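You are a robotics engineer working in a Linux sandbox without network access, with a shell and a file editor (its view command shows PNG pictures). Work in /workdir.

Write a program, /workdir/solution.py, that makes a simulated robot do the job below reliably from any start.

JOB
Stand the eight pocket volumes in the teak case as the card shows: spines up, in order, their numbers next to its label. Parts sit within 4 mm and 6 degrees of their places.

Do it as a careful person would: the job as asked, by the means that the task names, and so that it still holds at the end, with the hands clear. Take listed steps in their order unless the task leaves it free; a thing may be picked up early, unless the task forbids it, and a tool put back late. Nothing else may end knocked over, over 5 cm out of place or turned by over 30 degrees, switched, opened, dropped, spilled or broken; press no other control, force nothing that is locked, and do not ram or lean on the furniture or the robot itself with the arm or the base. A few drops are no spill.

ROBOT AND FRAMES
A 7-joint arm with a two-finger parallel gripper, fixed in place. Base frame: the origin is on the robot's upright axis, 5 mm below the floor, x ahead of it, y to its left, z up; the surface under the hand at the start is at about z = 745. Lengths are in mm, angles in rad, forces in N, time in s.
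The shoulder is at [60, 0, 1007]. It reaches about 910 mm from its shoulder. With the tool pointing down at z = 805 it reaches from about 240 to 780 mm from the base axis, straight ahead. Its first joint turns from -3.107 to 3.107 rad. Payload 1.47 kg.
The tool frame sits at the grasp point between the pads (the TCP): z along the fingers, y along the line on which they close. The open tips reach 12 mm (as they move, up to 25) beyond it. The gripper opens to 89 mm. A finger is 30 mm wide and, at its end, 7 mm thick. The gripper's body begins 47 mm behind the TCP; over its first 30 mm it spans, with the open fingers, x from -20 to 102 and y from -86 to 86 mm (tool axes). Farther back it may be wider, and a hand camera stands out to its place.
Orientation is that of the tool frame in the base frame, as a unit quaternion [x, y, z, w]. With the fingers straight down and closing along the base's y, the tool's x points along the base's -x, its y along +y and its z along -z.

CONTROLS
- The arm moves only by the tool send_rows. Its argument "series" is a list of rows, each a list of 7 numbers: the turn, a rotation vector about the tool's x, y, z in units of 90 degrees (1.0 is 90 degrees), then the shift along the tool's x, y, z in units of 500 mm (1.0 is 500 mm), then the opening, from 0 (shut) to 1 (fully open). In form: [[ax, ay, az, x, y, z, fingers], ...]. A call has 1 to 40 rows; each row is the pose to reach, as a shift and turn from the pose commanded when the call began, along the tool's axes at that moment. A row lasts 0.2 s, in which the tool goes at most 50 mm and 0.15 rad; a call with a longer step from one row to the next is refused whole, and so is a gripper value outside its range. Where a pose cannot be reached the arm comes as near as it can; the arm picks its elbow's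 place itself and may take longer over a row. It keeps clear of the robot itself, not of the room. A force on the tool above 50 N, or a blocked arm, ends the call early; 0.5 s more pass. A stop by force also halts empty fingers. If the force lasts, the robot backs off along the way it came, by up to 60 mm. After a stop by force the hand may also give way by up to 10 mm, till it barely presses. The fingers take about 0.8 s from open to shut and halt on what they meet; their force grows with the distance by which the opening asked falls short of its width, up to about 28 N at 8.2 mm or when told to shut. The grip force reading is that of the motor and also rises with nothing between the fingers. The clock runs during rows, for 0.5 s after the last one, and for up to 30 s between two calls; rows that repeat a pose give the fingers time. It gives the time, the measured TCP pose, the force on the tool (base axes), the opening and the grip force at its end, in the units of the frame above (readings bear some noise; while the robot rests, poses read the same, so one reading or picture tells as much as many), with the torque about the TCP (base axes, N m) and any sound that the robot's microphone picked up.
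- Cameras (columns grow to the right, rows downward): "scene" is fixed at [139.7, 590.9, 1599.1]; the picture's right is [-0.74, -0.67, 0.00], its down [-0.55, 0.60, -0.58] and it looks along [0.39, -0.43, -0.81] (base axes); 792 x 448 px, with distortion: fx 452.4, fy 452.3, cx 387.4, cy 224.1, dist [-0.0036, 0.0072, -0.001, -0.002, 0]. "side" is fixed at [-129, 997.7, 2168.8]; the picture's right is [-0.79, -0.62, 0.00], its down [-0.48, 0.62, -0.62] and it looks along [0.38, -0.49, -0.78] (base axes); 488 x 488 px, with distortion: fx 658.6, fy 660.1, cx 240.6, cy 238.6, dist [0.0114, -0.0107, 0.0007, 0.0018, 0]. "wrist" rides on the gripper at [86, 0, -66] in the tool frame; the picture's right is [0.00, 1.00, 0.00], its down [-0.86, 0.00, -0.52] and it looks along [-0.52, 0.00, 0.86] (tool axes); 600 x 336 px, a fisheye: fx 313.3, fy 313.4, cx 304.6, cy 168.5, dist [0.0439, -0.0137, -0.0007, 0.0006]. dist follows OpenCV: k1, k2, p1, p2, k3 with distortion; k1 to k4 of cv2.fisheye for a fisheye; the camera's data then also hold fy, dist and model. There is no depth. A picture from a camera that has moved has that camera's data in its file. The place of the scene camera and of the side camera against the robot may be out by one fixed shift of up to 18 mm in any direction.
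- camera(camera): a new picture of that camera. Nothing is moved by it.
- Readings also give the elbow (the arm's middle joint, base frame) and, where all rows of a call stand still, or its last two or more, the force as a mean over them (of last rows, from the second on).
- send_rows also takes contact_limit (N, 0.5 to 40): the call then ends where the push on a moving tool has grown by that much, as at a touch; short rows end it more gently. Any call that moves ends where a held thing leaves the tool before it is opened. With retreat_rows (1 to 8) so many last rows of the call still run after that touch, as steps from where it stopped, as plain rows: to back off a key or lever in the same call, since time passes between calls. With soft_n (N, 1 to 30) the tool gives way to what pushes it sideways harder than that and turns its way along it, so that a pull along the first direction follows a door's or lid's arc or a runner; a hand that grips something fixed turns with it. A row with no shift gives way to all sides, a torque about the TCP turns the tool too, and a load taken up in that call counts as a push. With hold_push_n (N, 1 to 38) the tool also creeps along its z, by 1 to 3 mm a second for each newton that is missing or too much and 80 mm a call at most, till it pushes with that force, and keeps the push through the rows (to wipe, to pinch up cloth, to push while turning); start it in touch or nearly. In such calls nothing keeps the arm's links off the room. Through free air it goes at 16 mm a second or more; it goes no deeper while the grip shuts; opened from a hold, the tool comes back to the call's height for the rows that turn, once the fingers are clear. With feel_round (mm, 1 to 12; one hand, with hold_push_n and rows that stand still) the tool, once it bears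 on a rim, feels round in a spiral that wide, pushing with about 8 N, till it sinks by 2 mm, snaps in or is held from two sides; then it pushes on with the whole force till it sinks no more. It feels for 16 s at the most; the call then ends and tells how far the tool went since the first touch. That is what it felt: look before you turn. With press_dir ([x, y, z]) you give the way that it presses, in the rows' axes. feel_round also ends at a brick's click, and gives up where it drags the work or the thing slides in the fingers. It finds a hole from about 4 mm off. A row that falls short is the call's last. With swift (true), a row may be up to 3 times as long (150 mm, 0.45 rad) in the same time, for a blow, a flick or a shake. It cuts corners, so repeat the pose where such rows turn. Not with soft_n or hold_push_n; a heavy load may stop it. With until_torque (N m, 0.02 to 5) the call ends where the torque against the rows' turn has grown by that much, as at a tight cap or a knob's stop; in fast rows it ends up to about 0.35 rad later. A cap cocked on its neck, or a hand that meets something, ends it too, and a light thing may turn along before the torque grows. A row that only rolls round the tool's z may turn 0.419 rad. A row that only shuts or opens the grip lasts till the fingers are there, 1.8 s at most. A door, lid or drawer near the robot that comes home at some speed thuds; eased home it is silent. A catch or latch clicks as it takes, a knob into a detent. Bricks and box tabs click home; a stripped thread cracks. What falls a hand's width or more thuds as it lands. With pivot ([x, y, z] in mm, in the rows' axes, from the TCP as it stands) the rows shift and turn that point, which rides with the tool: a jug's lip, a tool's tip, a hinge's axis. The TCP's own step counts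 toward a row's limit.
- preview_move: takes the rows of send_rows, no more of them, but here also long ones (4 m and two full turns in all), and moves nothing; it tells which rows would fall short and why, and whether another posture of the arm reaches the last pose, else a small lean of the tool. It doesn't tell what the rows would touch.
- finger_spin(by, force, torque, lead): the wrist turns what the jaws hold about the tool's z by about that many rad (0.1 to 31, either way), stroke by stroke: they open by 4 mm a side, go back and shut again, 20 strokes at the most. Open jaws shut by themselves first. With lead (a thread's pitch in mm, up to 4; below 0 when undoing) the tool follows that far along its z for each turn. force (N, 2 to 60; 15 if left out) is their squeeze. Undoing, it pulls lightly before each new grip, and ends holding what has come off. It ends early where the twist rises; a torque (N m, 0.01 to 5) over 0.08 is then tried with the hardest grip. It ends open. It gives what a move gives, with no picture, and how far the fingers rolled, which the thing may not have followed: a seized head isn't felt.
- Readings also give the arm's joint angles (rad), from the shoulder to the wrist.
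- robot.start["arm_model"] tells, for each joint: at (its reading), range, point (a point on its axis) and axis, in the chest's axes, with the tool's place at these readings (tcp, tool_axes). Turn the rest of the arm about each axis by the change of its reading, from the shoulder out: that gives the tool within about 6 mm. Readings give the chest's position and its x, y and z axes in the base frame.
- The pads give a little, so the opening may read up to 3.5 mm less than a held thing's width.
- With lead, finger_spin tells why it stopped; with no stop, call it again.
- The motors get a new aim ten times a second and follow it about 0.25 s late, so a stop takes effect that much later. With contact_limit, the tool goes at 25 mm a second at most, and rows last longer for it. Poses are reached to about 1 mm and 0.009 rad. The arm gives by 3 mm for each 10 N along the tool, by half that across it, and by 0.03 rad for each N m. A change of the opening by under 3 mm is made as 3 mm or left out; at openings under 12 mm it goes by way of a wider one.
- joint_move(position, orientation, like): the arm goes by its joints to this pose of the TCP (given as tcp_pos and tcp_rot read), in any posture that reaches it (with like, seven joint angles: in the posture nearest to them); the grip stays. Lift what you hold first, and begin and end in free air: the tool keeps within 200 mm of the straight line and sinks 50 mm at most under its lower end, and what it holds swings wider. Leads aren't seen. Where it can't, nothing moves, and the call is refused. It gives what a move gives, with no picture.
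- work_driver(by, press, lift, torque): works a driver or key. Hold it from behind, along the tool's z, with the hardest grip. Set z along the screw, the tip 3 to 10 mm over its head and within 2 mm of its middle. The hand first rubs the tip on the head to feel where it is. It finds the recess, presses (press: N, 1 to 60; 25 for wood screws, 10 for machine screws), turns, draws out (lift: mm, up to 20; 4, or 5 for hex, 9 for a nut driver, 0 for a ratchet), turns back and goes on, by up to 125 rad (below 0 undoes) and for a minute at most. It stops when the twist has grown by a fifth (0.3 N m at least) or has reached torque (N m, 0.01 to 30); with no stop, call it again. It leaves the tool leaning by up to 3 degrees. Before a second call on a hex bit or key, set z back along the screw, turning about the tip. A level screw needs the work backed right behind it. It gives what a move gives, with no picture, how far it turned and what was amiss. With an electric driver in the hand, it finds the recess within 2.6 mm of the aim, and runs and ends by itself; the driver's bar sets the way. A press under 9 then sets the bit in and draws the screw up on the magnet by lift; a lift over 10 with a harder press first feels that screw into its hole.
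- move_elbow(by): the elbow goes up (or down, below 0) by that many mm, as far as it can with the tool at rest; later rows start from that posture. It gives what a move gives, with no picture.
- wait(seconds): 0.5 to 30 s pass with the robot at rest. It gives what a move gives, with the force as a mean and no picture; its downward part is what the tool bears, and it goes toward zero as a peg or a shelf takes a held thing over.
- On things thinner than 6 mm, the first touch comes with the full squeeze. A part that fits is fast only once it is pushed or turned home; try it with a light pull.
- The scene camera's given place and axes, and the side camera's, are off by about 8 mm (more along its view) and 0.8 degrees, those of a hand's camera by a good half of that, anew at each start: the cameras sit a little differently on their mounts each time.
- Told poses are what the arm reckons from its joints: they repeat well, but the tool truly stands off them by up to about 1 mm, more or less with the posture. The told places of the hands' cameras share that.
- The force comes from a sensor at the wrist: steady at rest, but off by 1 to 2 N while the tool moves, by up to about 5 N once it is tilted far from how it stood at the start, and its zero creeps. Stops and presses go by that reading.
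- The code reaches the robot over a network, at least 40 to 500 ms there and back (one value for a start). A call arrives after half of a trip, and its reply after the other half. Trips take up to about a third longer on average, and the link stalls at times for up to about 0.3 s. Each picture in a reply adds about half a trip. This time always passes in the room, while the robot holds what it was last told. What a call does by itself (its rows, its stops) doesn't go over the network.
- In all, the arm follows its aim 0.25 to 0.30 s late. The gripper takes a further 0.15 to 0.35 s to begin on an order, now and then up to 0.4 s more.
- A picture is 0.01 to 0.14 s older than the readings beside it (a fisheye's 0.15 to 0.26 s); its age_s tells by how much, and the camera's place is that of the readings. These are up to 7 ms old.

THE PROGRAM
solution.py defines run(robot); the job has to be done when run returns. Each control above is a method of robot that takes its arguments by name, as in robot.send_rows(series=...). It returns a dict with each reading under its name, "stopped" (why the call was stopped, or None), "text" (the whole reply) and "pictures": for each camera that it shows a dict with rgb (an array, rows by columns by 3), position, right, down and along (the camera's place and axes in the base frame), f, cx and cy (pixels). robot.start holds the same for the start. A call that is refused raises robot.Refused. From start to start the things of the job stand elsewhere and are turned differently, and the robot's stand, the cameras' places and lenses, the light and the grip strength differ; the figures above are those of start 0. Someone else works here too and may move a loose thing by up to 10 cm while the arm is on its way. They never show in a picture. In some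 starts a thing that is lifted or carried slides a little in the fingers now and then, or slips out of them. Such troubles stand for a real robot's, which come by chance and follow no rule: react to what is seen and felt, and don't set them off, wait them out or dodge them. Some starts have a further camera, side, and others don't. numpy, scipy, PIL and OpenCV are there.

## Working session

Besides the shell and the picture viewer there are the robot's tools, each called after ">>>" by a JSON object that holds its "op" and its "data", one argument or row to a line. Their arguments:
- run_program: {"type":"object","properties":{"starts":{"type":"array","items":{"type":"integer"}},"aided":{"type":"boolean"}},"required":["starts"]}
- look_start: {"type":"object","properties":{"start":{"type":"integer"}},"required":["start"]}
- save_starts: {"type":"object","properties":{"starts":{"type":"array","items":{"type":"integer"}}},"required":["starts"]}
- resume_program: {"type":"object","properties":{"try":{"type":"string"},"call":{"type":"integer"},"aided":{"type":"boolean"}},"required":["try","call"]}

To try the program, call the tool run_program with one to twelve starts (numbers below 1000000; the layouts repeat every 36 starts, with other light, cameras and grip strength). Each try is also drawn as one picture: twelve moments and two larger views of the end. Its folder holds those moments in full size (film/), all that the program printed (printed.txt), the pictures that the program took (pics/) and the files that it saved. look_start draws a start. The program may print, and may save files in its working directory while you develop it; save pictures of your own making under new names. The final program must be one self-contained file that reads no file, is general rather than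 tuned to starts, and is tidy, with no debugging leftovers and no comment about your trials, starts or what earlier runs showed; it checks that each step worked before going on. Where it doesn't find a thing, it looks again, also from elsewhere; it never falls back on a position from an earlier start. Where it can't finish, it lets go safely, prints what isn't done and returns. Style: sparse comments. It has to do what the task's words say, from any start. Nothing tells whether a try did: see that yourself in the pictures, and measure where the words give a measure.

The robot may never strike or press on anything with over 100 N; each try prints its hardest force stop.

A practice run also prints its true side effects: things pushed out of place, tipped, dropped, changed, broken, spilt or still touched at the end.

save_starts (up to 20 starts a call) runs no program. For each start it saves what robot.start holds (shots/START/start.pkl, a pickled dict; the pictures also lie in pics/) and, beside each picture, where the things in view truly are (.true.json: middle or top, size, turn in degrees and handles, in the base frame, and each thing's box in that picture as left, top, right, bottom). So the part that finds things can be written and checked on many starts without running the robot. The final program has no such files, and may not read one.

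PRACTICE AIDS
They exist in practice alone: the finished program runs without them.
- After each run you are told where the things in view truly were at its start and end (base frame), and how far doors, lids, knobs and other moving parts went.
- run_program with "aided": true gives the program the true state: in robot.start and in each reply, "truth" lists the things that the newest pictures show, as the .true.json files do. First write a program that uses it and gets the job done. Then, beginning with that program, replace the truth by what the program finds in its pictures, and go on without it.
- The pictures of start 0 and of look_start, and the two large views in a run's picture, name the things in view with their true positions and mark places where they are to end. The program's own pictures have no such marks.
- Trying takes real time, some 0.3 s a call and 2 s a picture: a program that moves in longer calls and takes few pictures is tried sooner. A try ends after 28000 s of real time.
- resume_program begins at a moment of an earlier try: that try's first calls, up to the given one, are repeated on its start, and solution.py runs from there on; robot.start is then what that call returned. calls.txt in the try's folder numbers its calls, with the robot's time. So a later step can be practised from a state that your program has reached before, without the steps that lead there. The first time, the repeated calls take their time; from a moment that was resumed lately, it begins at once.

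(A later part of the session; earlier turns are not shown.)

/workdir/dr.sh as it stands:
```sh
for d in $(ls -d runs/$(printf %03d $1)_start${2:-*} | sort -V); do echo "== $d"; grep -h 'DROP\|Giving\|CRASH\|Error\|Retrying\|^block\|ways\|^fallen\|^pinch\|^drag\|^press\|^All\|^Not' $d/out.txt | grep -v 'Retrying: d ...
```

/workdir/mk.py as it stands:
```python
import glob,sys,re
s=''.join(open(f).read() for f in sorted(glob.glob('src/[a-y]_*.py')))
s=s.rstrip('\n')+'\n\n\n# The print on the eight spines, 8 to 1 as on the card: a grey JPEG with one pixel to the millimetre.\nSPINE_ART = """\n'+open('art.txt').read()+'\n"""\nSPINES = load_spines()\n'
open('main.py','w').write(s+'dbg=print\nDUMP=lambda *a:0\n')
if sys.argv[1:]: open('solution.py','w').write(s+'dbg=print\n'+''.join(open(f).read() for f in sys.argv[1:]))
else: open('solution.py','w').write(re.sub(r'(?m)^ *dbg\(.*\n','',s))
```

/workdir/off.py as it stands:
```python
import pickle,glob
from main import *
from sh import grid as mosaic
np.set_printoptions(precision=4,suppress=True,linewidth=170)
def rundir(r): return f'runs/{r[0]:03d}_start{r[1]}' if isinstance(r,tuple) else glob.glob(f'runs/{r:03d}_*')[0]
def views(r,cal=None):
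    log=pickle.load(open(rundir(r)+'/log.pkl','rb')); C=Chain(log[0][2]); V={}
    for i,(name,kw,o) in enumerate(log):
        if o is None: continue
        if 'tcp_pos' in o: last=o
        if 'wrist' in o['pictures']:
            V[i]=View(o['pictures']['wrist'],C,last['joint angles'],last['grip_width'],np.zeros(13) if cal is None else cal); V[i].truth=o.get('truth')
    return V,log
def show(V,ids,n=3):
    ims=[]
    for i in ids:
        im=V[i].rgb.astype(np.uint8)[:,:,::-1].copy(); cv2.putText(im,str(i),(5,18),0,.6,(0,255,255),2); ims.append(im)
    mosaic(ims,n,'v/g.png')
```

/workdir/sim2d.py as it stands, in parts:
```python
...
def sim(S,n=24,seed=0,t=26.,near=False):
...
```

>>> {"op": "run_program", "data": {
  "starts": [11,47,83,119],
  "aided": true
}}

```text
start 11: the program ran to its end; ended at 701 s after 285 calls; force stops 0; side effects: none; picture: runs/041_start11/film.png
truly, at the start (base frame, mm): teak book case middle [313.0, 411.0, 781.0], turned 63.0 degrees; pocket volume middle [30.0, 749.0, 754.0], turned 143.0 degrees; pocket volume middle [135.0, 618.0, 802.0], turned 128.0 degrees; pocket volume middle [168.0, 575.0, 802.0], turned -52.0 degrees; pocket volume middle [201.0, 532.0, 802.0], turned -52.0 degrees; pocket volume middle [486.0, 295.0, 802.0], turned -60.0 degrees; pocket volume middle [513.0, 248.0, 802.0], turned 120.0 degrees; pocket volume middle [540.0, 202.0, 802.0], turned -60.0 degrees; pocket volume middle [566.0, 155.0, 802.0], turned -60.0 degrees; sorting stand middle [152.0, 596.0, 760.0], turned -52.0 degrees
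truly, at the end (base frame, mm): teak book case middle [313.0, 411.0, 781.0], turned 63.0 degrees; pocket volume middle [328.0, 442.0, 804.0], turned 63.0 degrees; pocket volume middle [288.0, 362.0, 804.0], turned 63.0 degrees; pocket volume middle [349.0, 482.0, 804.0], turned 63.0 degrees; pocket volume middle [298.0, 383.0, 804.0], turned 63.0 degrees; pocket volume middle [309.0, 401.0, 804.0], turned 63.0 degrees; pocket volume middle [340.0, 462.0, 804.0], turned 63.0 degrees; pocket volume middle [277.0, 341.0, 804.0], turned 63.0 degrees; pocket volume middle [318.0, 420.0, 804.0], turned 63.0 degrees; sorting stand middle [152.0, 596.0, 760.0], turned -52.0 degrees; sorting stand middle [526.0, 225.0, 760.0], turned -60.0 degrees

start 47: the program ran to its end; ended at 746 s after 285 calls; force stops 0; side effects: none; picture: runs/041_start47/film.png
truly, at the start (base frame, mm): teak book case middle [313.0, 411.0, 781.0], turned 63.0 degrees; pocket volume middle [30.0, 749.0, 754.0], turned 143.0 degrees; pocket volume middle [135.0, 618.0, 802.0], turned 128.0 degrees; pocket volume middle [168.0, 575.0, 802.0], turned -52.0 degrees; pocket volume middle [201.0, 532.0, 802.0], turned -52.0 degrees; pocket volume middle [486.0, 295.0, 802.0], turned -60.0 degrees; pocket volume middle [513.0, 248.0, 802.0], turned 120.0 degrees; pocket volume middle [540.0, 202.0, 802.0], turned -60.0 degrees; pocket volume middle [566.0, 155.0, 802.0], turned -60.0 degrees; sorting stand middle [152.0, 596.0, 760.0], turned -52.0 degrees
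truly, at the end (base frame, mm): teak book case middle [313.0, 411.0, 781.0], turned 63.0 degrees; pocket volume middle [329.0, 442.0, 804.0], turned 63.0 degrees; pocket volume middle [288.0, 362.0, 804.0], turned 63.0 degrees; pocket volume middle [350.0, 482.0, 804.0], turned 63.0 degrees; pocket volume middle [298.0, 383.0, 804.0], turned 63.0 degrees; pocket volume middle [308.0, 402.0, 804.0], turned 63.0 degrees; pocket volume middle [339.0, 462.0, 804.0], turned 63.0 degrees; pocket volume middle [276.0, 341.0, 804.0], turned 63.0 degrees; pocket volume middle [317.0, 421.0, 804.0], turned 63.0 degrees; sorting stand middle [152.0, 596.0, 760.0], turned -52.0 degrees; sorting stand middle [526.0, 225.0, 760.0], turned -60.0 degrees

start 83: the program ran to its end; ended at 684 s after 285 calls; force stops 0; side effects: none; picture: runs/041_start83/film.png
truly, at the start (base frame, mm): teak book case middle [313.0, 411.0, 781.0], turned 63.0 degrees; pocket volume middle [30.0, 749.0, 754.0], turned 143.0 degrees; pocket volume middle [135.0, 618.0, 802.0], turned 128.0 degrees; pocket volume middle [168.0, 575.0, 802.0], turned -52.0 degrees; pocket volume middle [201.0, 532.0, 802.0], turned -52.0 degrees; pocket volume middle [486.0, 295.0, 802.0], turned -60.0 degrees; pocket volume middle [513.0, 248.0, 802.0], turned 120.0 degrees; pocket volume middle [540.0, 202.0, 802.0], turned -60.0 degrees; pocket volume middle [566.0, 155.0, 802.0], turned -60.0 degrees; sorting stand middle [152.0, 596.0, 760.0], turned -52.0 degrees; picture card middle [480.0, 701.0, 873.0], turned -43.0 degrees
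truly, at the end (base frame, mm): teak book case middle [313.0, 411.0, 781.0], turned 63.0 degrees; pocket volume middle [329.0, 442.0, 804.0], turned 63.0 degrees; pocket volume middle [288.0, 362.0, 804.0], turned 63.0 degrees; pocket volume middle [350.0, 482.0, 804.0], turned 63.0 degrees; pocket volume middle [299.0, 382.0, 804.0], turned 63.0 degrees; pocket volume middle [308.0, 402.0, 804.0], turned 63.0 degrees; pocket volume middle [339.0, 462.0, 804.0], turned 63.0 degrees; pocket volume middle [278.0, 341.0, 804.0], turned 63.0 degrees; pocket volume middle [318.0, 420.0, 804.0], turned 63.0 degrees; sorting stand middle [152.0, 596.0, 760.0], turned -52.0 degrees; sorting stand middle [526.0, 225.0, 760.0], turned -60.0 degrees

start 119: the program ran to its end; ended at 682 s after 285 calls; force stops 0; side effects: none; picture: runs/041_start119/film.png
truly, at the start (base frame, mm): teak book case middle [313.0, 411.0, 781.0], turned 63.0 degrees; pocket volume middle [30.0, 749.0, 754.0], turned 143.0 degrees; pocket volume middle [135.0, 618.0, 802.0], turned 128.0 degrees; pocket volume middle [168.0, 575.0, 802.0], turned -52.0 degrees; pocket volume middle [201.0, 532.0, 802.0], turned -52.0 degrees; pocket volume middle [486.0, 295.0, 802.0], turned -60.0 degrees; pocket volume middle [513.0, 248.0, 802.0], turned 120.0 degrees; pocket volume middle [540.0, 202.0, 802.0], turned -60.0 degrees; pocket volume middle [566.0, 155.0, 802.0], turned -60.0 degrees; sorting stand middle [526.0, 225.0, 760.0], turned -60.0 degrees; new cover middle [700.0, -13.0, 747.0], turned -48.0 degrees; thumb nut middle [816.0, 125.0, 747.0], turned -45.0 degrees
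truly, at the end (base frame, mm): teak book case middle [313.0, 411.0, 781.0], turned 63.0 degrees; pocket volume middle [328.0, 442.0, 804.0], turned 63.0 degrees; pocket volume middle [289.0, 362.0, 804.0], turned 63.0 degrees; pocket volume middle [349.0, 482.0, 804.0], turned 63.0 degrees; pocket volume middle [299.0, 383.0, 804.0], turned 63.0 degrees; pocket volume middle [309.0, 402.0, 804.0], turned 63.0 degrees; pocket volume middle [340.0, 462.0, 804.0], turned 63.0 degrees; pocket volume middle [276.0, 341.0, 804.0], turned 63.0 degrees; pocket volume middle [318.0, 421.0, 804.0], turned 63.0 degrees; sorting stand middle [152.0, 596.0, 760.0], turned -52.0 degrees; sorting stand middle [526.0, 225.0, 760.0], turned -60.0 degrees
```

```bash
cd /workdir && sh dr.sh 41 11 | cut -c1-110; python3 mk.py dbg.py exp_drop.py
```

```text
== runs/041_start11
block [ 32.  748.2 748.1] [1.36 1.36]
fallen [ 30.  750.1 753.6] tilt [90.  0.] yaw -66.6 True False [0. 0. 1.]
drag push [-31.  47.   0.] 35 25 1 15
block [ 17.7 785.  749.3] [1.21 1.19]
fallen [ 15.9 786.3 753.6] tilt [90.  0.] yaw -72.0 True False [0. 0. 1.]
drag [-14.  11.   0.]
block [  4.3 796.6 748. ] [1.05 1.05]
fallen [  2.4 798.1 753.6] tilt [90.  0.] yaw -65.0 True False [-0. -0.  1.]
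All eight volumes stand in the case.
```

>>> {"op": "run_program", "data": {
  "starts": [3,4,5,6,7,9,12,13],
  "aided": true
}}

```text
start 3: the program ran to its end; ended at 376 s after 160 calls; force stops 0; side effects: none; picture: runs/042_start3/film.png
truly, at the start (base frame, mm): teak book case middle [460.0, 263.0, 787.0], turned -94.0 degrees; pocket volume middle [511.0, 615.0, 799.0], turned 50.0 degrees; pocket volume middle [366.0, 545.0, 809.0], turned 86.0 degrees; pocket volume middle [362.0, 491.0, 809.0], turned -94.0 degrees; pocket volume middle [358.0, 437.0, 809.0], turned -94.0 degrees; pocket volume middle [618.0, 107.0, 809.0], turned -100.0 degrees; pocket volume middle [608.0, 54.0, 809.0], turned 80.0 degrees; pocket volume middle [598.0, 0.0, 809.0], turned -100.0 degrees; pocket volume middle [589.0, -53.0, 809.0], turned -100.0 degrees; sorting stand middle [603.0, 27.0, 766.0], turned -100.0 degrees
truly, at the end (base frame, mm): teak book case middle [460.0, 263.0, 787.0], turned -94.0 degrees; pocket volume middle [458.0, 232.0, 811.0], turned -94.0 degrees; pocket volume middle [465.0, 321.0, 811.0], turned -94.0 degrees; pocket volume middle [362.0, 491.0, 809.0], turned -94.0 degrees; pocket volume middle [462.0, 298.0, 811.0], turned -94.0 degrees; pocket volume middle [460.0, 277.0, 811.0], turned -94.0 degrees; pocket volume middle [515.0, 117.0, 811.0], turned 86.0 degrees; pocket volume middle [465.0, 343.0, 811.0], turned -94.0 degrees; pocket volume middle [459.0, 256.0, 811.0], turned -94.0 degrees; sorting stand middle [603.0, 27.0, 766.0], turned -100.0 degrees

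start 4: the program ran to its end; ended at 1245 s after 479 calls; force stops 2, the hardest at 50 N; side effects: none; picture: runs/042_start4/film.png
truly, at the start (base frame, mm): teak book case middle [464.0, 65.0, 771.0], turned 11.0 degrees; pocket volume middle [407.0, 490.0, 783.0], turned 116.0 degrees; pocket volume middle [494.0, 377.0, 793.0], turned 93.0 degrees; pocket volume middle [497.0, 323.0, 793.0], turned -87.0 degrees; pocket volume middle [499.0, 269.0, 793.0], turned -87.0 degrees; pocket volume middle [401.0, -97.0, 793.0], turned -81.0 degrees; pocket volume middle [410.0, -150.0, 793.0], turned 99.0 degrees; pocket volume middle [419.0, -203.0, 793.0], turned -81.0 degrees; pocket volume middle [428.0, -256.0, 793.0], turned -81.0 degrees; sorting stand middle [415.0, -176.0, 750.0], turned -81.0 degrees; picture card middle [786.0, 30.0, 864.0], turned -87.0 degrees
truly, at the end (base frame, mm): teak book case middle [464.0, 66.0, 771.0], turned 12.0 degrees; pocket volume middle [498.0, 73.0, 795.0], turned 12.0 degrees; pocket volume middle [494.0, 377.0, 793.0], turned 93.0 degrees; pocket volume middle [542.0, 82.0, 795.0], turned 12.0 degrees; pocket volume middle [499.0, 269.0, 793.0], turned -87.0 degrees; pocket volume middle [401.0, -97.0, 793.0], turned -81.0 degrees; pocket volume middle [520.0, 79.0, 795.0], turned 12.0 degrees; pocket volume middle [419.0, -203.0, 793.0], turned -81.0 degrees; pocket volume middle [662.0, -319.0, 742.0], turned -2.0 degrees; thumb nut middle [607.0, -480.0, 738.0], turned -93.0 degrees; sorting stand middle [415.0, -176.0, 750.0], turned -81.0 degrees; thumb nut middle [603.0, -550.0, 738.0], turned -93.0 degrees; new cover middle [426.0, -486.0, 737.0], turned -96.0 degrees;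 picture card middle [786.0, 30.0, 864.0], turned -87.0 degrees

start 5: the program ran to its end; ended at 478 s after 188 calls; force stops 0; side effects: none; picture: runs/042_start5/film.png
truly, at the start (base frame, mm): teak book case middle [211.0, 443.0, 774.0], turned 49.0 degrees; pocket volume middle [-70.0, 602.0, 785.0], turned -158.0 degrees; pocket volume middle [51.0, 709.0, 796.0], turned 143.0 degrees; pocket volume middle [94.0, 676.0, 795.0], turned -37.0 degrees; pocket volume middle [137.0, 644.0, 795.0], turned -37.0 degrees; pocket volume middle [386.0, 401.0, 796.0], turned -35.0 degrees; pocket volume middle [430.0, 370.0, 796.0], turned 145.0 degrees; pocket volume middle [474.0, 340.0, 795.0], turned -35.0 degrees; pocket volume middle [519.0, 309.0, 795.0], turned -35.0 degrees; sorting stand middle [452.0, 355.0, 753.0], turned -35.0 degrees; thumb nut middle [748.0, 205.0, 741.0], turned -46.0 degrees; new cover middle [629.0, 69.0, 740.0], turned -49.0 degrees
truly, at the end (base frame, mm): teak book case middle [211.0, 444.0, 774.0], turned 49.0 degrees; pocket volume middle [233.0, 470.0, 797.0], turned 49.0 degrees; pocket volume middle [51.0, 709.0, 796.0], turned 142.0 degrees; pocket volume middle [263.0, 504.0, 797.0], turned 49.0 degrees; pocket volume middle [63.0, 564.0, 752.0], turned -128.0 degrees; pocket volume middle [178.0, 405.0, 788.0], turned 49.0 degrees; pocket volume middle [249.0, 487.0, 798.0], turned 49.0 degrees; pocket volume middle [474.0, 340.0, 795.0], turned -35.0 degrees; pocket volume middle [218.0, 451.0, 798.0], turned 49.0 degrees; sorting stand middle [72.0, 693.0, 753.0], turned -38.0 degrees

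start 6: the program ran to its end; ended at 1388 s after 563 calls; force stops 1, the hardest at 53 N; side effects: none; picture: runs/042_start6/film.png
truly, at the start (base frame, mm): teak book case middle [330.0, 566.0, 785.0], turned 140.0 degrees; pocket volume middle [-7.0, 574.0, 796.0], turned 149.0 degrees; pocket volume middle [110.0, 717.0, 806.0], turned 131.0 degrees; pocket volume middle [145.0, 676.0, 806.0], turned -49.0 degrees; pocket volume middle [180.0, 635.0, 806.0], turned -49.0 degrees; pocket volume middle [381.0, 377.0, 806.0], turned -31.0 degrees; pocket volume middle [428.0, 349.0, 806.0], turned 149.0 degrees; pocket volume middle [474.0, 322.0, 806.0], turned -31.0 degrees; pocket volume middle [520.0, 294.0, 806.0], turned -31.0 degrees; sorting stand middle [127.0, 696.0, 764.0], turned -49.0 degrees
truly, at the end (base frame, mm): teak book case middle [330.0, 566.0, 785.0], turned 141.0 degrees; pocket volume middle [303.0, 587.0, 808.0], turned 141.0 degrees; pocket volume middle [113.0, 728.0, 806.0], turned 126.0 degrees; pocket volume middle [268.0, 616.0, 808.0], turned 141.0 degrees; pocket volume middle [177.0, 642.0, 806.0], turned -54.0 degrees; pocket volume middle [465.0, 451.0, 776.0], turned -121.0 degrees; pocket volume middle [286.0, 603.0, 808.0], turned 141.0 degrees; pocket volume middle [474.0, 322.0, 806.0], turned -31.0 degrees; pocket volume middle [321.0, 572.0, 808.0], turned 141.0 degrees; sorting stand middle [451.0, 336.0, 764.0], turned -31.0 degrees; picture card middle [535.0, 695.0, 877.0], turned -35.0 degrees

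start 7: the program ran to its end; ended at 433 s after 184 calls; force stops 0; side effects: none; picture: runs/042_start7/film.png
truly, at the start (base frame, mm): teak book case middle [243.0, 422.0, 781.0], turned -136.0 degrees; pocket volume middle [18.0, 749.0, 793.0], turned -179.0 degrees; pocket volume middle [177.0, 690.0, 803.0], turned 129.0 degrees; pocket volume middle [210.0, 648.0, 803.0], turned -51.0 degrees; pocket volume middle [244.0, 606.0, 803.0], turned -51.0 degrees; pocket volume middle [463.0, 395.0, 803.0], turned -40.0 degrees; pocket volume middle [504.0, 360.0, 803.0], turned 140.0 degrees; pocket volume middle [545.0, 326.0, 803.0], turned -40.0 degrees; pocket volume middle [587.0, 291.0, 803.0], turned -40.0 degrees; sorting stand middle [525.0, 343.0, 760.0], turned -40.0 degrees
truly, at the end (base frame, mm): teak book case middle [244.0, 422.0, 781.0], turned -136.0 degrees; pocket volume middle [221.0, 400.0, 805.0], turned -136.0 degrees; pocket volume middle [285.0, 463.0, 805.0], turned -136.0 degrees; pocket volume middle [210.0, 648.0, 803.0], turned -51.0 degrees; pocket volume middle [269.0, 447.0, 805.0], turned -136.0 degrees; pocket volume middle [254.0, 430.0, 805.0], turned -136.0 degrees; pocket volume middle [431.0, 362.0, 789.0], turned -168.0 degrees; pocket volume middle [302.0, 477.0, 805.0], turned -136.0 degrees; pocket volume middle [238.0, 417.0, 805.0], turned -136.0 degrees; sorting stand middle [525.0, 343.0, 760.0], turned -40.0 degrees

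start 9: the program ran to its end; ended at 912 s after 370 calls; force stops 0; side effects: none; picture: runs/042_start9/film.png
truly, at the start (base frame, mm): teak book case middle [450.0, 289.0, 787.0], turned -88.0 degrees; pocket volume middle [353.0, 653.0, 799.0], turned -98.0 degrees; pocket volume middle [336.0, 533.0, 809.0], turned 104.0 degrees; pocket volume middle [349.0, 481.0, 809.0], turned -76.0 degrees; pocket volume middle [362.0, 428.0, 809.0], turned -76.0 degrees; pocket volume middle [360.0, 68.0, 809.0], turned -42.0 degrees; pocket volume middle [401.0, 32.0, 809.0], turned 138.0 degrees; pocket volume middle [441.0, -4.0, 809.0], turned -42.0 degrees; pocket volume middle [481.0, -39.0, 809.0], turned -42.0 degrees; sorting stand middle [421.0, 14.0, 766.0], turned -42.0 degrees
truly, at the end (base frame, mm): teak book case middle [450.0, 289.0, 787.0], turned -88.0 degrees; pocket volume middle [450.0, 258.0, 811.0], turned -88.0 degrees; pocket volume middle [448.0, 347.0, 811.0], turned -88.0 degrees; pocket volume middle [348.0, 484.0, 809.0], turned -76.0 degrees; pocket volume middle [449.0, 324.0, 811.0], turned -88.0 degrees; pocket volume middle [449.0, 302.0, 811.0], turned -88.0 degrees; pocket volume middle [452.0, 235.0, 811.0], turned -88.0 degrees; pocket volume middle [446.0, 369.0, 811.0], turned -88.0 degrees; pocket volume middle [451.0, 282.0, 811.0], turned -88.0 degrees; sorting stand middle [341.0, 510.0, 766.0], turned -76.0 degrees; picture card middle [701.0, 355.0, 880.0], turned -79.0 degrees

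start 12: the program ran to its end; ended at 1072 s after 432 calls; force stops 2, the hardest at 50 N; side effects: none; picture: runs/042_start12/film.png
truly, at the start (base frame, mm): teak book case middle [356.0, 568.0, 778.0], turned 42.0 degrees; pocket volume middle [76.0, 722.0, 800.0], turned -51.0 degrees; pocket volume middle [110.0, 680.0, 800.0], turned 129.0 degrees; pocket volume middle [143.0, 638.0, 800.0], turned -51.0 degrees; pocket volume middle [177.0, 595.0, 800.0], turned -51.0 degrees; pocket volume middle [456.0, 365.0, 800.0], turned -63.0 degrees; pocket volume middle [481.0, 317.0, 800.0], turned 117.0 degrees; pocket volume middle [505.0, 269.0, 800.0], turned -63.0 degrees; pocket volume middle [529.0, 220.0, 800.0], turned -63.0 degrees; sorting stand middle [493.0, 293.0, 757.0], turned -63.0 degrees
truly, at the end (base frame, mm): teak book case middle [356.0, 568.0, 778.0], turned 42.0 degrees; pocket volume middle [381.0, 592.0, 802.0], turned 42.0 degrees; pocket volume middle [110.0, 680.0, 800.0], turned 129.0 degrees; pocket volume middle [414.0, 622.0, 802.0], turned 42.0 degrees; pocket volume middle [177.0, 595.0, 800.0], turned -51.0 degrees; pocket volume middle [580.0, 463.0, 748.0], turned 129.0 degrees; pocket volume middle [398.0, 608.0, 802.0], turned 42.0 degrees; pocket volume middle [505.0, 268.0, 800.0], turned -63.0 degrees; pocket volume middle [363.0, 576.0, 802.0], turned 42.0 degrees; sorting stand middle [493.0, 292.0, 757.0], turned -63.0 degrees; picture card middle [484.0, 814.0, 871.0], turned -43.0 degrees

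start 13: the program ran to its end; ended at 604 s after 196 calls; force stops 0; side effects: none; picture: runs/042_start13/film.png
truly, at the start (base frame, mm): teak book case middle [383.0, 429.0, 780.0], turned 49.0 degrees; pocket volume middle [82.0, 693.0, 791.0], turned 2.0 degrees; pocket volume middle [218.0, 645.0, 802.0], turned 155.0 degrees; pocket volume middle [267.0, 622.0, 801.0], turned -25.0 degrees; pocket volume middle [316.0, 600.0, 801.0], turned -25.0 degrees; pocket volume middle [579.0, 369.0, 802.0], turned -75.0 degrees; pocket volume middle [594.0, 317.0, 802.0], turned 105.0 degrees; pocket volume middle [608.0, 265.0, 801.0], turned -75.0 degrees; pocket volume middle [622.0, 213.0, 801.0], turned -75.0 degrees
truly, at the end (base frame, mm): teak book case middle [383.0, 429.0, 780.0], turned 49.0 degrees; pocket volume middle [180.0, 448.0, 753.0], turned 49.0 degrees; pocket volume middle [217.0, 645.0, 802.0], turned 155.0 degrees; pocket volume middle [331.0, 370.0, 803.0], turned -131.0 degrees; pocket volume middle [316.0, 600.0, 801.0], turned -25.0 degrees; pocket volume middle [579.0, 369.0, 802.0], turned -75.0 degrees; pocket volume middle [345.0, 387.0, 804.0], turned -131.0 degrees; pocket volume middle [608.0, 265.0, 801.0], turned -75.0 degrees; pocket volume middle [622.0, 213.0, 802.0], turned -75.0 degrees; sorting stand middle [242.0, 633.0, 759.0], turned -25.0 degrees
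```

```bash
cd /workdir && sh dr.sh 42 | grep -v '^block\|^Not' | cut -c1-100 | uniq | head -130
```

```text
== runs/042_start3
DROP 2 index 6 f 0.49 call 143
fallen [515.4 117.9 809.2] tilt [64. 38.] yaw -47.8 False False [0.62 0.01 0.78]
Giving up: there is no room to stand a fallen volume up
== runs/042_start4
DROP 3 index 2 f 0.87 call 77
fallen [524.3 142.4 897. ] tilt [ 2. 88.] yaw 49.5 False False [0.79 0.61 0.03]
pinch [ 0.    0.    0.02  2.22 -2.22 -0.  ] [ 0.02  0.03 -1.  ] 44 [373.94 247.93 836.12  -0.    -0.
DROP 4 index 3 f 0.56 call 136
fallen [ 577.6 -126.8  732.6] tilt [100.  10.] yaw 179.8 False False [ 0.16 -0.06  0.99]
drag push [  40. -140.    0.] 90 25 1 15
fallen [ 584.1 -216.7  741.4] tilt [90.  0.] yaw 173.5 True False [-0.  0.  1.]
drag push [ 37. -75.   0.] 90 0 1 15
fallen [ 607.3 -261.3  741.4] tilt [90.  0.] yaw 174.3 True False [-0. -0.  1.]
drag push [ 13. -21.   0.] 90 0 1 15
fallen [ 624.7 -291.2  741.4] tilt [90.  0.] yaw 173.9 True False [-0.  0.  1.]
fallen [ 632.2 -292.7  741.4] tilt [90.  0.] yaw 174.0 True False [ 0. -0.  1.]
fallen [ 638.1 -293.6  741.4] tilt [90.  0.] yaw 174.2 True False [ 0. -0.  1.]
fallen [ 640.4 -293.6  730.7] tilt [103.  13.] yaw 173.9 False False [ 0.21 -0.07  0.97]
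drag push [  3. -20.   0.] 90 0 9 15
fallen [ 646.8 -319.6  741.4] tilt [90.  0.] yaw 178.0 True False [ 0. -0.  1.]
fallen [ 653.9 -320.1  741.4] tilt [90.  0.] yaw 178.4 True False [-0.  0.  1.]
Giving up: volume 4 does not stand up
== runs/042_start5
DROP 6 index 5 f 0.76 call 122
fallen [137.2 630.6 782.9] tilt [89.  1.] yaw -125.4 False False [-0.02 -0.    1.  ]
drag push [-86. -86.   0.] 90 0 -7 30
fallen [ 64.3 563.2 751. ] tilt [81.  9.] yaw -127.8 False False [-0.15 -0.01  0.99]
Giving up: there is no way to get at volume 6
== runs/042_start6
DROP 3 index 2 f 0.52 call 64
fallen [ 74.4 645.1 815.4] tilt [24. 74.] yaw -59.8 False False [-0.75  0.6   0.27]
pinch [  0.   -43.53  -0.84   2.08  -2.08   0.27] [ 0.04  0.01 -1.  ] 58 [ 78.53 499.65 849.74  -0. 
Retrying: a fallen volume is not in the fingers
fallen [ 74.6 645.1 818.6] tilt [24. 80.] yaw -56.1 False False [-0.78  0.61  0.17]
pinch [  0.   -56.47  -0.84  -2.08   2.08   0.27] [ 0.1   0.03 -0.99] 53 [ 78.53 499.65 849.74  -0. 
DROP 4 index 3 f 0.12 call 159
fallen [575.  274.9 774.6] tilt [118.  28.] yaw 149.4 False False [-0.47 -0.07  0.88]
drag push [ 71. 121.   0.] 90 0 9 30
fallen [619.5 322.1 757.7] tilt [98.  8.] yaw 150.1 False False [-0.14 -0.03  0.99]
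drag push [40. 69.  0.] 90 -25 1 15
fallen [648.8 397.  755. ] tilt [90.  0.] yaw 162.4 True False [-0. -0.  1.]
drag push [ 3. 10.  0.] 90 -25 1 15
fallen [651.8 415.2 755. ] tilt [90.  0.] yaw 165.3 True False [0. 0. 1.]
fallen [642.8 417.7 755. ] tilt [90.  0.] yaw 165.1 True False [0. 0. 1.]
fallen [649.3 416.6 755. ] tilt [90.  0.] yaw 164.9 True False [0. 0. 1.]
fallen [656.  414.6 755. ] tilt [90.  0.] yaw 165.2 True False [0. 0. 1.]
fallen [661.7 413.6 755. ] tilt [90.  0.] yaw 165.1 True False [-0. -0.  1.]
fallen [667.7 412.3 755. ] tilt [90.  0.] yaw 165.1 True False [0. 0. 1.]
DROP 5 index 4 f 0.42 call 532
fallen [463.8 451.6 773. ] tilt [93. 17.] yaw 150.0 False False [-0.   -0.3   0.95]
Giving up: there is no way to get at volume 5
== runs/042_start7
DROP 3 index 5 f 0.24 call 120
DROP 2 index 6 f 0.49 call 153
fallen [431.5 361.2 786.9] tilt [89.  1.] yaw 141.1 False False [ 0.01 -0.01  1.  ]
Giving up: there is no room to stand a fallen volume up
== runs/042_start9
Retrying: volume 5 did not come up
DROP 4 index 4 f 0.63 call 129
fallen [558.4 182.3 817. ] tilt [90. 62.] yaw -127.7 False False [0.57 0.68 0.47]
pinch [  0.    71.77 -12.43   1.58  -1.58   0.91] [ 0.01 -0.64 -0.77] 40 [528.05 106.75 852.72   0. 
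DROP 3 index 5 f 0.68 call 193
Retrying: volume 3 is not in the fingers
Retrying: volume 3 is not where it was
Retrying: volume 3 is not in the fingers
Retrying: volume 3 is not where it was
fallen [493.3 440.3 806.9] tilt [25. 66.] yaw -83.1 False False [0.9  0.17 0.41]
pinch [ 0.   -6.47 -0.84 -2.08  2.08  0.27] [ 0.24 -0.36 -0.9 ] 44 [281.4  333.08 852.72  -0.    -0.
DROP 2 index 6 f 0.49 call 306
fallen [442.5 104.6 828. ] tilt [21. 85.] yaw -148.5 False False [ 0.16 -0.98  0.09]
pinch [ 0.    6.52 -0.68  2.08 -2.08  0.27] [-0.07 -0.11 -0.99] 38 [531.95  87.95 852.72  -0.    -0.
Giving up: ENOUGH
== runs/042_start12
DROP 5 index 4 f 0.15 call 99
fallen [426.  441.  767.7] tilt [92. 14.] yaw -47.9 False False [0.25 0.03 0.97]
drag push [111.  86.   0.] 90 0 -7 15
fallen [436.2 451.8 747. ] tilt [90.  0.] yaw -47.5 True False [ 0. -0.  1.]
drag [97. 42.  0.]
fallen [529.1 496.8 747. ] tilt [90.  0.] yaw -53.8 True False [0. 0. 1.]
drag [8. 6. 0.]
fallen [537.1 503.2 747. ] tilt [90.  0.] yaw -53.8 True False [-0.  0.  1.]
fallen [533.5 508.6 747. ] tilt [90.  0.] yaw -53.9 True False [-0. -0.  1.]
Retrying: a push failed (stopped in row 5: the force on the tool passed its limit at 50 N (the readi
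fallen [525.5 520.8 747. ] tilt [90.  0.] yaw -54.1 True False [0. 0. 1.]
fallen [529.1 517.7 747. ] tilt [90.  0.] yaw -51.0 True False [-0.  0.  1.]
fallen [532.9 512.8 747. ] tilt [90.  0.] yaw -51.4 True False [-0.  0.  1.]
Retrying: the hand met something beside a fallen volume
fallen [583.1 457.8 747. ] tilt [90.  0.] yaw -51.2 True False [-0.  0.  1.]
Giving up: volume 5 does not stand up
== runs/042_start13
DROP 2 index 1 f 0.38 call 42
fallen [483.  422.8 828.2] tilt [89.  1.] yaw -61.3 False False [-0.01  0.02  1.  ]
drag push [ 34. 167.   0.] 90 0 -7 30
fallen [506.  510.8 798.1] tilt [116.  38.] yaw -84.3 False False [-0.62 -0.02  0.79]
pinch [ -0.   -71.81 -92.59  -0.82   0.82   1.41] [ 0.68  0.42 -0.6 ] 38 [496.08 190.61 813.37  -0.4
fallen [474.4 237.7 814.1] tilt [90. 89.] yaw 111.9 False False [ 0.89 -0.45  0.01]
pinch [  0.   -67.8   -7.2   -1.76   1.76   0.73] [-0.27  0.65 -0.71] 38 [187.7  503.95 844.07  -0. 
DROP 3 index 2 f 0.66 call 163
fallen [179.1 446.3 751.4] tilt [90.  0.] yaw 49.7 True False [0. 0. 1.]
Giving up: there is no room to stand a fallen volume up
```

```bash
cd /workdir && cat > tl.py <<'EOF'
import sys,re
for d in sys.argv[1:]:
    print(d)
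    cur=[]
    for l in list(open(f'runs/{d}/out.txt'))+['fallen']:
        if l.startswith('  tip'):
            v=[float(x) for x in re.findall(r'-?\d+\.?\d*',l)]; cur.append(v)
        elif l.startswith(('fallen','pick')) and cur:
            k=max(1,len(cur)//6)
            print('  ','OK ' if l.startswith('pick') else 'bad',len(cur),' '.join(f'{v[0]:.2f}/{v[1]:.2f}/{v[3]:.0f}' for v in cur[:-2:k]+cur[-2:])); cur=[]
EOF
python3 tl.py 042_start4 042_start6 042_start12 041_start11 041_start47 040_start0 040_start1
```

```text
042_start4
   bad 16 0.00/0.00/7 0.00/-0.00/4 0.01/-0.01/-1 0.03/-0.01/-3 0.10/-0.02/-5 0.21/-0.03/-3 0.24/-0.03/-4 0.42/-0.06/-1 1.31/-0.24/-0
   bad 15 0.00/0.00/7 0.01/-0.00/2 0.01/-0.00/-2 0.02/-0.01/-4 0.05/-0.02/-6 0.21/-0.03/-3 0.25/-0.04/-5 0.30/-0.04/-4 1.25/-0.79/-0
   bad 16 0.00/0.00/7 0.01/-0.00/3 0.01/-0.01/-1 0.01/-0.02/-4 0.06/-0.01/-6 0.20/-0.03/-3 0.24/-0.04/-4 0.35/-0.05/-3 1.29/-0.27/-0
   bad 16 0.00/0.00/6 0.01/-0.00/4 0.02/-0.01/-1 0.03/-0.01/-5 0.11/-0.02/-4 0.20/-0.03/-3 0.25/-0.03/-4 0.36/-0.05/-2 1.30/-0.27/0
   bad 15 0.00/0.00/6 0.00/-0.00/1 0.01/-0.01/-2 0.02/-0.01/-4 0.07/-0.03/-6 0.18/-0.02/-3 0.24/-0.03/-4 0.34/-0.04/-3 1.24/-0.77/-0
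042_start6
   bad 15 0.00/0.00/5 0.00/-0.00/2 0.01/-0.00/-1 0.01/-0.02/-4 0.17/-0.03/-3 0.21/-0.03/-4 0.25/-0.04/-5 0.32/-0.04/-3 1.24/-0.36/0
   bad 15 0.00/0.00/5 0.00/-0.00/2 0.01/-0.01/-1 0.01/-0.01/-4 0.06/-0.02/-6 0.21/-0.03/-4 0.25/-0.02/-5 0.40/-0.04/-1 1.23/-0.36/-0
   bad 16 0.00/0.00/5 0.00/-0.00/2 0.00/-0.00/-1 0.01/-0.00/-4 0.01/0.00/-6 0.19/-0.00/-4 0.22/-0.02/-4 0.40/-0.04/-1 1.16/-0.78/-1
   bad 15 0.00/0.00/5 0.00/-0.00/2 0.01/-0.01/-2 0.01/-0.01/-4 0.07/-0.02/-5 0.21/-0.02/-4 0.25/-0.03/-5 0.35/-0.03/-3 1.24/-0.40/-0
   bad 15 0.00/0.00/5 0.00/-0.00/2 0.01/-0.00/-2 0.02/-0.00/-5 0.05/0.00/-6 0.19/-0.01/-3 0.26/-0.03/-4 0.36/-0.02/-3 1.25/-0.31/-0
   OK  15 0.00/0.00/5 0.00/-0.00/1 0.01/-0.00/-2 0.00/0.00/-5 0.16/-0.02/-3 0.21/-0.03/-5 0.24/-0.03/-5 0.44/-0.05/-1 1.25/-0.35/-1
042_start12
   bad 13 0.00/0.00/1 0.00/0.00/-1 -0.00/-0.01/-3 -0.00/-0.01/-5 0.20/-0.02/-3 0.25/-0.03/-4 0.33/-0.04/-3 1.18/-0.41/1
   bad 12 0.00/0.00/1 0.00/0.00/-1 0.01/-0.01/-3 0.01/-0.01/-4 0.05/0.01/-6 0.22/-0.03/-3 0.27/-0.03/-3
   bad 12 0.00/0.00/1 0.00/0.00/-1 0.01/0.00/-2 0.02/-0.01/-4 0.05/-0.02/-5 0.30/-0.03/-3 1.09/-0.32/-0
   bad 11 0.00/0.00/1 0.00/0.00/-0 0.00/0.00/-1 0.00/0.00/-2 0.00/0.00/-3 0.01/-0.01/-4 0.04/-0.01/-4 0.06/-0.02/-5 0.06/-0.02/-5 0.29/-0.03/-3 1.07/-0.36/0
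   bad 12 0.00/0.00/0 0.00/-0.01/-1 0.01/-0.01/-3 0.04/-0.01/-4 0.08/-0.02/-5 0.40/-0.05/-1 0.99/-0.76/-1
041_start11
   OK  15 0.00/0.00/6 0.00/-0.00/2 0.01/-0.01/-4 0.02/-0.01/-6 0.09/-0.02/-5 0.19/-0.02/-3 0.24/-0.03/-4 0.27/-0.03/-4 1.17/-0.32/-1
041_start47
   OK  15 0.00/0.00/8 0.00/-0.00/4 0.01/-0.01/-2 0.03/-0.01/-5 0.12/-0.02/-4 0.19/-0.03/-2 0.23/-0.03/-3 0.28/-0.04/-3 1.20/-0.36/0
040_start0
   bad 16 0.00/0.00/7 -0.00/-0.02/4 0.00/-0.02/-1 0.01/-0.02/-5 0.06/-0.02/-5 0.18/-0.03/-3 0.24/-0.04/-3 0.33/-0.05/-2 1.19/-0.20/0
   bad 16 0.00/0.00/7 0.01/-0.00/2 0.01/-0.00/-2 0.02/-0.01/-4 0.06/-0.01/-5 0.18/-0.02/-3 0.22/-0.03/-4 0.30/-0.04/-3 1.20/-0.18/-0
   OK  16 0.00/0.00/7 0.00/-0.00/3 0.01/-0.00/-2 0.02/-0.01/-4 0.08/-0.01/-5 0.18/-0.02/-3 0.24/-0.02/-4 0.30/-0.03/-3 1.18/-0.20/-0
040_start1
   bad 16 0.00/0.00/6 0.01/0.00/4 0.01/-0.00/-1 0.07/-0.02/-3 0.10/-0.02/-3 0.12/-0.02/-4 0.17/-0.03/-5 0.29/-0.04/-3 1.23/-0.04/0
   OK  15 0.00/0.00/7 0.01/-0.00/4 0.01/-0.00/-0 0.08/0.00/-2 0.11/-0.01/-4 0.13/-0.02/-6 0.19/-0.03/-5 0.27/-0.03/-4 1.23/-0.07/-0
```

```bash
cd /workdir && cat sim2d.py; head -50 q4.py; python3 -c "import mujoco" ; awk '/^fallen/{c++} c==4' runs/042_start4/out.txt | sed -n '2,12p;33,44p' | cut -c1-110
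```

```text
import numpy as np
def sim(S,n=24,seed=0,t=26.,near=False):
    # S rows: th0(deg), f, dx1,dz1, dx2,dz2, dx3,dz3 (cumulative per 0.2 s row), rowtime
    r=np.random.default_rng(seed); m=len(S); U=lambda a,b: np.tile(r.uniform(a,b,n),m)
    S=np.repeat(np.array(S,float),n,0); N=len(S)
    drop=U(0,.5); mf,mt0,d,M,tau,kz,fr=U(.55,.7),U(.3,.42),U(2.5,6),U(3,7)*1e-3,U(.08,.2),U(.9,1.15)*(1.8 if near else 1),U(.3,1.2)
    th=np.radians(S[:,0]+U(-3,3)); f=S[:,1]+U(-.7,.7); W=3.3*t/26; mb=W/9810; I=mb*(103**2+t*t)/12
    Kxx,Kxz,Kzz=2*kz,(.45 if not near else .1)*kz,1.13*kz
    def axes(th): return -np.cos(th),np.sin(th),np.sin(th),np.cos(th)
    ux,uz,nx,nz=axes(th)
    bx,bz=51.5*ux+t/2*nx,51.5*uz+t/2*nz; fx,fz=d*ux+t*nx,d*uz+t*nz
    Fx=(f*fx+W*bx)/fz; det=Kxx*Kzz-Kxz**2; k=100.
    Fn=Fx*nx+f*nz; Ft=-(Fx*ux+f*uz)
    bz-=(W+f)/k; fz-=(W+f)/k+Fn/k*nz; fx-=Fn/k*nx
    c0x,c0z=fx-(Kzz*Fx-Kxz*f)/det,fz-(Kxx*f-Kxz*Fx)/det
    cx,cz=c0x.copy(),c0z.copy(); sf=Ft.copy(); st=Fx.copy()
    vx,vz,w,gx,gz=[np.zeros(N) for _ in range(5)]; off=np.zeros(N,bool); ok=off.copy(); hit=np.zeros(N); dt=4e-4; wok=np.zeros(N)
    for i in range(int(1.6/dt)):
        T=i*dt/S[:,8]; a,b,c=np.clip(T,0,1),np.clip(T-1,0,1),np.clip(T-2,0,1)
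        cx+=(c0x+a*S[:,2]+b*S[:,4]+c*S[:,6]-cx)*dt/tau; cz+=(c0z+a*S[:,3]+b*S[:,5]+c*S[:,7]-cz)*dt/tau
        ux,uz,nx,nz=axes(th); rx,rz=-(51.5*ux+t/2*nx),-(51.5*uz+t/2*nz)
        pvx,pvz=vx+w*rz,vz-w*rx
        mt=mt0*(1-drop*np.minimum(1,abs(pvx)/15)); Nt=np.maximum(0,-k*(bz+rz)-.12*pvz)*(bz+rz<0); st=np.clip(st-k*pvx*dt,-mt*Nt,mt*Nt); Tt=np.clip(st-.05*pvx,-mt*Nt,mt*Nt)
        qx,qz=fx-bx,fz-bz; pen=t/2-(qx*nx+qz*nz); off|=(qx*ux+qz*uz<-51.5)&(pen>0)
        ex,ez=gx-(vx+w*qz),gz-(vz-w*qx)
        Fn=np.maximum(0,k*pen-.12*(ex*nx+ez*nz))*(pen>0)*~off*~ok; sv=ex*ux+ez*uz
        sf=np.clip(sf+k*sv*dt,-mf*Fn,mf*Fn); Ft=np.clip(sf+.05*sv,-mf*Fn,mf*Fn)
        Bx,Bz=-Fn*nx+Ft*ux,-Fn*nz+Ft*uz
        live=~ok&(th>-.02)
        vx=(vx+(Bx+Tt)/mb*dt)*live; vz=(vz+(Bz+Nt-W)/mb*dt)*live; w=(w+(qz*Bx-qx*Bz+rz*Tt-rx*Nt)/I*dt)*live
        ax,az=cx-fx-.04*gx,cz-fz-.04*gz
        gx+=(Kxx*ax+Kxz*az-Bx-fr*np.tanh(gx/3))/M*dt; gz+=(Kxz*ax+Kzz*az-Bz-fr*np.tanh(gz/3))/M*dt
        low=(fz<4.8)&(gz<0); hit=np.maximum(hit,-gz*low); gz*=~low
        bx+=vx*dt; bz+=vz*dt; th+=w*dt; fx+=gx*dt; fz+=gz*dt; new=(th>1.45)&~ok; wok+=w*new; ok|=new
    return ok.reshape(m,n).mean(1),hit.reshape(m,n).max(1),wok.reshape(m,n).max(1)
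if __name__=='__main__':
    np.set_printoptions(suppress=True,precision=2,linewidth=150)
    print(sim([(48,10.5,.3,-1,-1,-2,-1,-2,.33),(5,23.5,12,-2,0,0,0,0,.2),(5,23.5,18,-4,0,0,0,0,.2),(35,17,1.3,3,0,-3,0,-3,.33)]))
    r=np.random.default_rng(1)
    mu=np.array([28,.9,10,-4,-8,6,4.]); sd=np.array([12,.1,8,6,14,8,4.])
    def mk(X):
        th=np.clip(X[:,0],5,50); f=np.interp(th,(8,20,35,50),(19,19,16,10.5))*np.clip(X[:,1],.7,1)
        return np.c_[th,f,X[:,2:6],0*th,X[:,6],.2+0*th]
    X=mu+sd*r.normal(size=(700,7))
    for it in range(7):
        S=mk(X); p,h,w=sim(S,40,it); sc=p-np.maximum(h-100,0)/400-np.maximum(w-4.5,0)/20
        top=np.argsort(-sc)[:40]; print(mk(X[top]).mean(0).round(1),p[top].mean().round(2),h[top].mean().round(),w[top].mean().round(1))
        X=r.multivariate_normal(X[top].mean(0),np.cov(X[top].T)*1.3,500)
from off import *
import pickle,textwrap
S=pickle.load(open('tplS.pkl','rb')); ims=[]
for n in THICK:
    acc=0;w=0
    for kind,im,seen,q,*_ in S[n]:
        ref=SPINES[n]; c=slice(6,-6)
        gain=ref[seen][:,c].mean()/im[seen][:,c].mean()
        k=cv2.blur(cv2.erode(seen.astype(np.float32)[:,None],np.ones((15,1))),(1,15))*(2 if kind=='a' else 1)+1e-6
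        acc=acc+im*gain*k; w=w+k
    ims.append(acc/w)
A=np.hstack(ims).astype(np.float32); A=A+0.8*(A-blurred(A,1.2))
B=np.clip(cv2.resize(A,None,fx=.5,fy=.5,interpolation=cv2.INTER_AREA),0,255).astype(np.uint8)[::-1]
ok,b=cv2.imencode('.jpg',B,[cv2.IMWRITE_JPEG_QUALITY,60,cv2.IMWRITE_JPEG_OPTIMIZE,1]); print(len(b))
open('art_new.txt','w').write('\n'.join(textwrap.wrap(base64.b64encode(b).decode(),116)))
cv2.imwrite('v/g.png',np.hstack([np.hstack(list(SPINES.values()))[::-1],cv2.resize(cv2.imdecode(b,0),None,fx=2,fy=2,interpolation=cv2.INTER_CUBIC)]))
drag push [ 13. -21.   0.] 90 0 1 15
#227 join t613.5 [550.0,-167.4,916.6] F[0.2,-0.1,0.4] T[0.04,0.03,0.01] g88.8/0.0 
#228 send t615.6 [550.0,-167.6,916.7] F[0.3,-0.2,0.3] T[0.07,0.03,0.02] g0.0/21.0 
#229 send t622.7 [550.1,-167.5,773.7] F[0.1,-0.3,0.4] T[0.07,0.01,0.01] g0.0/20.8 
#230 send t625.7 [571.0,-202.7,767.8] F[-0.1,0.2,0.9] T[0.05,0.04,0.01] g0.0/21.5 
#231 send t626.8 [567.0,-196.0,767.9] F[0.4,-0.5,0.6] T[0.11,0.06,0.01] g0.0/20.9 
#232 send t632.3 [567.0,-196.1,983.0] F[0.2,0.0,0.3] T[0.03,0.02,0.01] g0.0/21.0 
#233 join t634.2 [571.4,-244.4,1064.5] F[0.2,-0.1,0.1] T[0.03,0.04,0.02] g0.0/20.9 
#234 send t635.8 [571.6,-244.2,1064.6] F[0.1,-0.1,0.4] T[0.05,0.02,0.03] g88.8/0.1 
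#235 camera
seen []
#248 join t671.5 [591.5,-277.1,921.8] F[0.4,-0.8,0.7] T[0.13,0.11,0.05] g88.8/0.1 
#249 camera
```

```bash
cd /workdir && cat > s3.py <<'EOF'
from sim2d import *
np.set_printoptions(suppress=True,precision=2,linewidth=150)
for t in (26,22,19):
    S=[(th,19,.4*k,-.16*k,.18*k,.38*k,0,.28*k,.2) for k in (t,26,32) for th in (10,16,23)]
    print(t,sim(S,100,0,t)[0],sim(S,100,0,t,True)[0])
EOF
time python3 s3.py; awk '/^fallen/{c++} c==5' runs/042_start4/out.txt | grep '^#' | sed -n '3,9p;20,27p' | cut -c1-90
```

```text
26 [0.57 0.88 0.99 0.57 0.88 0.99 0.83 0.89 0.88] [0. 0. 0. 0. 0. 0. 0. 0. 0.]
22 [0.82 0.93 0.96 0.83 0.92 0.9  0.59 0.61 0.57] [0.   0.   0.   0.   0.   0.01 0.   0.02 0.2 ]
19 [0.62 0.89 0.88 0.45 0.59 0.64 0.29 0.32 0.32] [0.   0.   0.   0.   0.03 0.16 0.12 0.38 0.56]
#252 send t688.3 [545.2,-282.9,781.4] F[0.1,-0.1,0.6] T[0.03,0.03,0.02] g0.0/21.2 
#253 send t692.5 [557.4,-285.6,779.7] F[0.1,-0.6,0.5] T[0.1,0.03,0.03] g0.0/20.9 
#254 send t694.7 [562.2,-286.0,774.6] F[0.0,-0.2,0.5] T[0.05,0.01,0.02] g0.0/21.0 stopped 
#255 send t696.4 [562.8,-286.6,774.3] F[-2.7,1.1,6.9] T[0.06,-0.03,0.05] g0.0/19.6 
#256 send t698.0 [563.1,-286.7,774.2] F[-5.5,2.2,13.8] T[0.09,-0.05,0.07] g0.0/19.9 
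#257 send t699.7 [562.9,-286.7,774.1] F[-6.1,3.2,18.5] T[0.12,-0.1,0.05] g0.0/20.0 
#258 send t701.4 [562.9,-286.7,774.1] F[-5.2,3.8,19.2] T[0.12,-0.14,0.02] g0.0/20.0 
#269 send t719.7 [557.6,-285.8,773.4] F[4.5,1.1,18.6] T[0.05,-0.37,0.06] g0.0/20.1 
#270 send t721.3 [557.1,-285.8,773.3] F[4.5,1.1,18.8] T[0.03,-0.38,0.04] g0.0/20.3 
#271 send t723.0 [553.7,-285.4,772.7] F[2.0,2.4,19.3] T[0.02,-0.35,0.08] g0.0/20.0 
#272 send t726.6 [534.4,-282.2,768.8] F[0.4,-0.1,0.6] T[0.01,0.08,0.01] g0.0/21.2 
#273 send t728.5 [532.5,-281.9,789.2] F[0.5,0.2,0.5] T[-0.01,0.08,0.01] g0.0/21.0 
#274 send t732.8 [532.3,-282.1,921.4] F[0.2,0.0,0.4] T[0.02,0.03,0.01] g0.0/21.3 
#275 join t736.6 [589.4,-273.2,1065.4] F[0.2,0.1,0.6] T[0.01,0.07,-0.01] g0.0/21.2 
#276 send t738.4 [589.1,-273.3,1064.5] F[0.3,0.1,0.5] T[0.01,0.05,0.0] g88.8/0.1 
real	0m5.125s
user	0m5.165s
sys	0m0.019s
```

```bash
cd /workdir && sed -e 's/def sim(S,n=24,seed=0,t=26.,near=False)/def sim(S,n=24,seed=0,t=26.,KZ=1.,D=(2,4.5),near=False)/; s/U(2.5,6)/U(*D)/; s/(1.8 if near else 1)/KZ/; s/U(-3,3))/U(-5,5))/; s/Kxx,Kxz,Kzz=2\*kz,(.45 if not near else .1)\*kz/Kxx,Kxz,Kzz=2*kz\/KZ,U(.2,.5)*kz/' sim2d.py | sed '/__main__/,$d' > sim2e.py && cat > s4.py <<'EOF'
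from sim2e import *
import sys
np.set_printoptions(suppress=True,precision=2,linewidth=150)
for t in (26,22,19):
    S=[(20,19,.4*t,-.16*t,.18*t,.38*t,0,.28*t,.2)]
    print(t,[np.array([sim(S,200,0,t,kz,D)[0][0] for kz in (.95,1.1,1.3,1.5)]) for D in ((1,2.5),(2.5,4),(4,6))])
EOF
time python3 s4.py
```

```text
26 [array([0.81, 0.5 , 0.12, 0.01]), array([0.84, 0.56, 0.21, 0.04]), array([0.81, 0.55, 0.29, 0.09])]
22 [array([0.87, 0.79, 0.4 , 0.09]), array([0.9 , 0.81, 0.54, 0.21]), array([0.86, 0.72, 0.47, 0.18])]
19 [array([0.79, 0.82, 0.71, 0.34]), array([0.81, 0.82, 0.77, 0.4 ]), array([0.79, 0.77, 0.5 , 0.23])]
real	0m19.628s
user	0m19.421s
sys	0m0.030s
```

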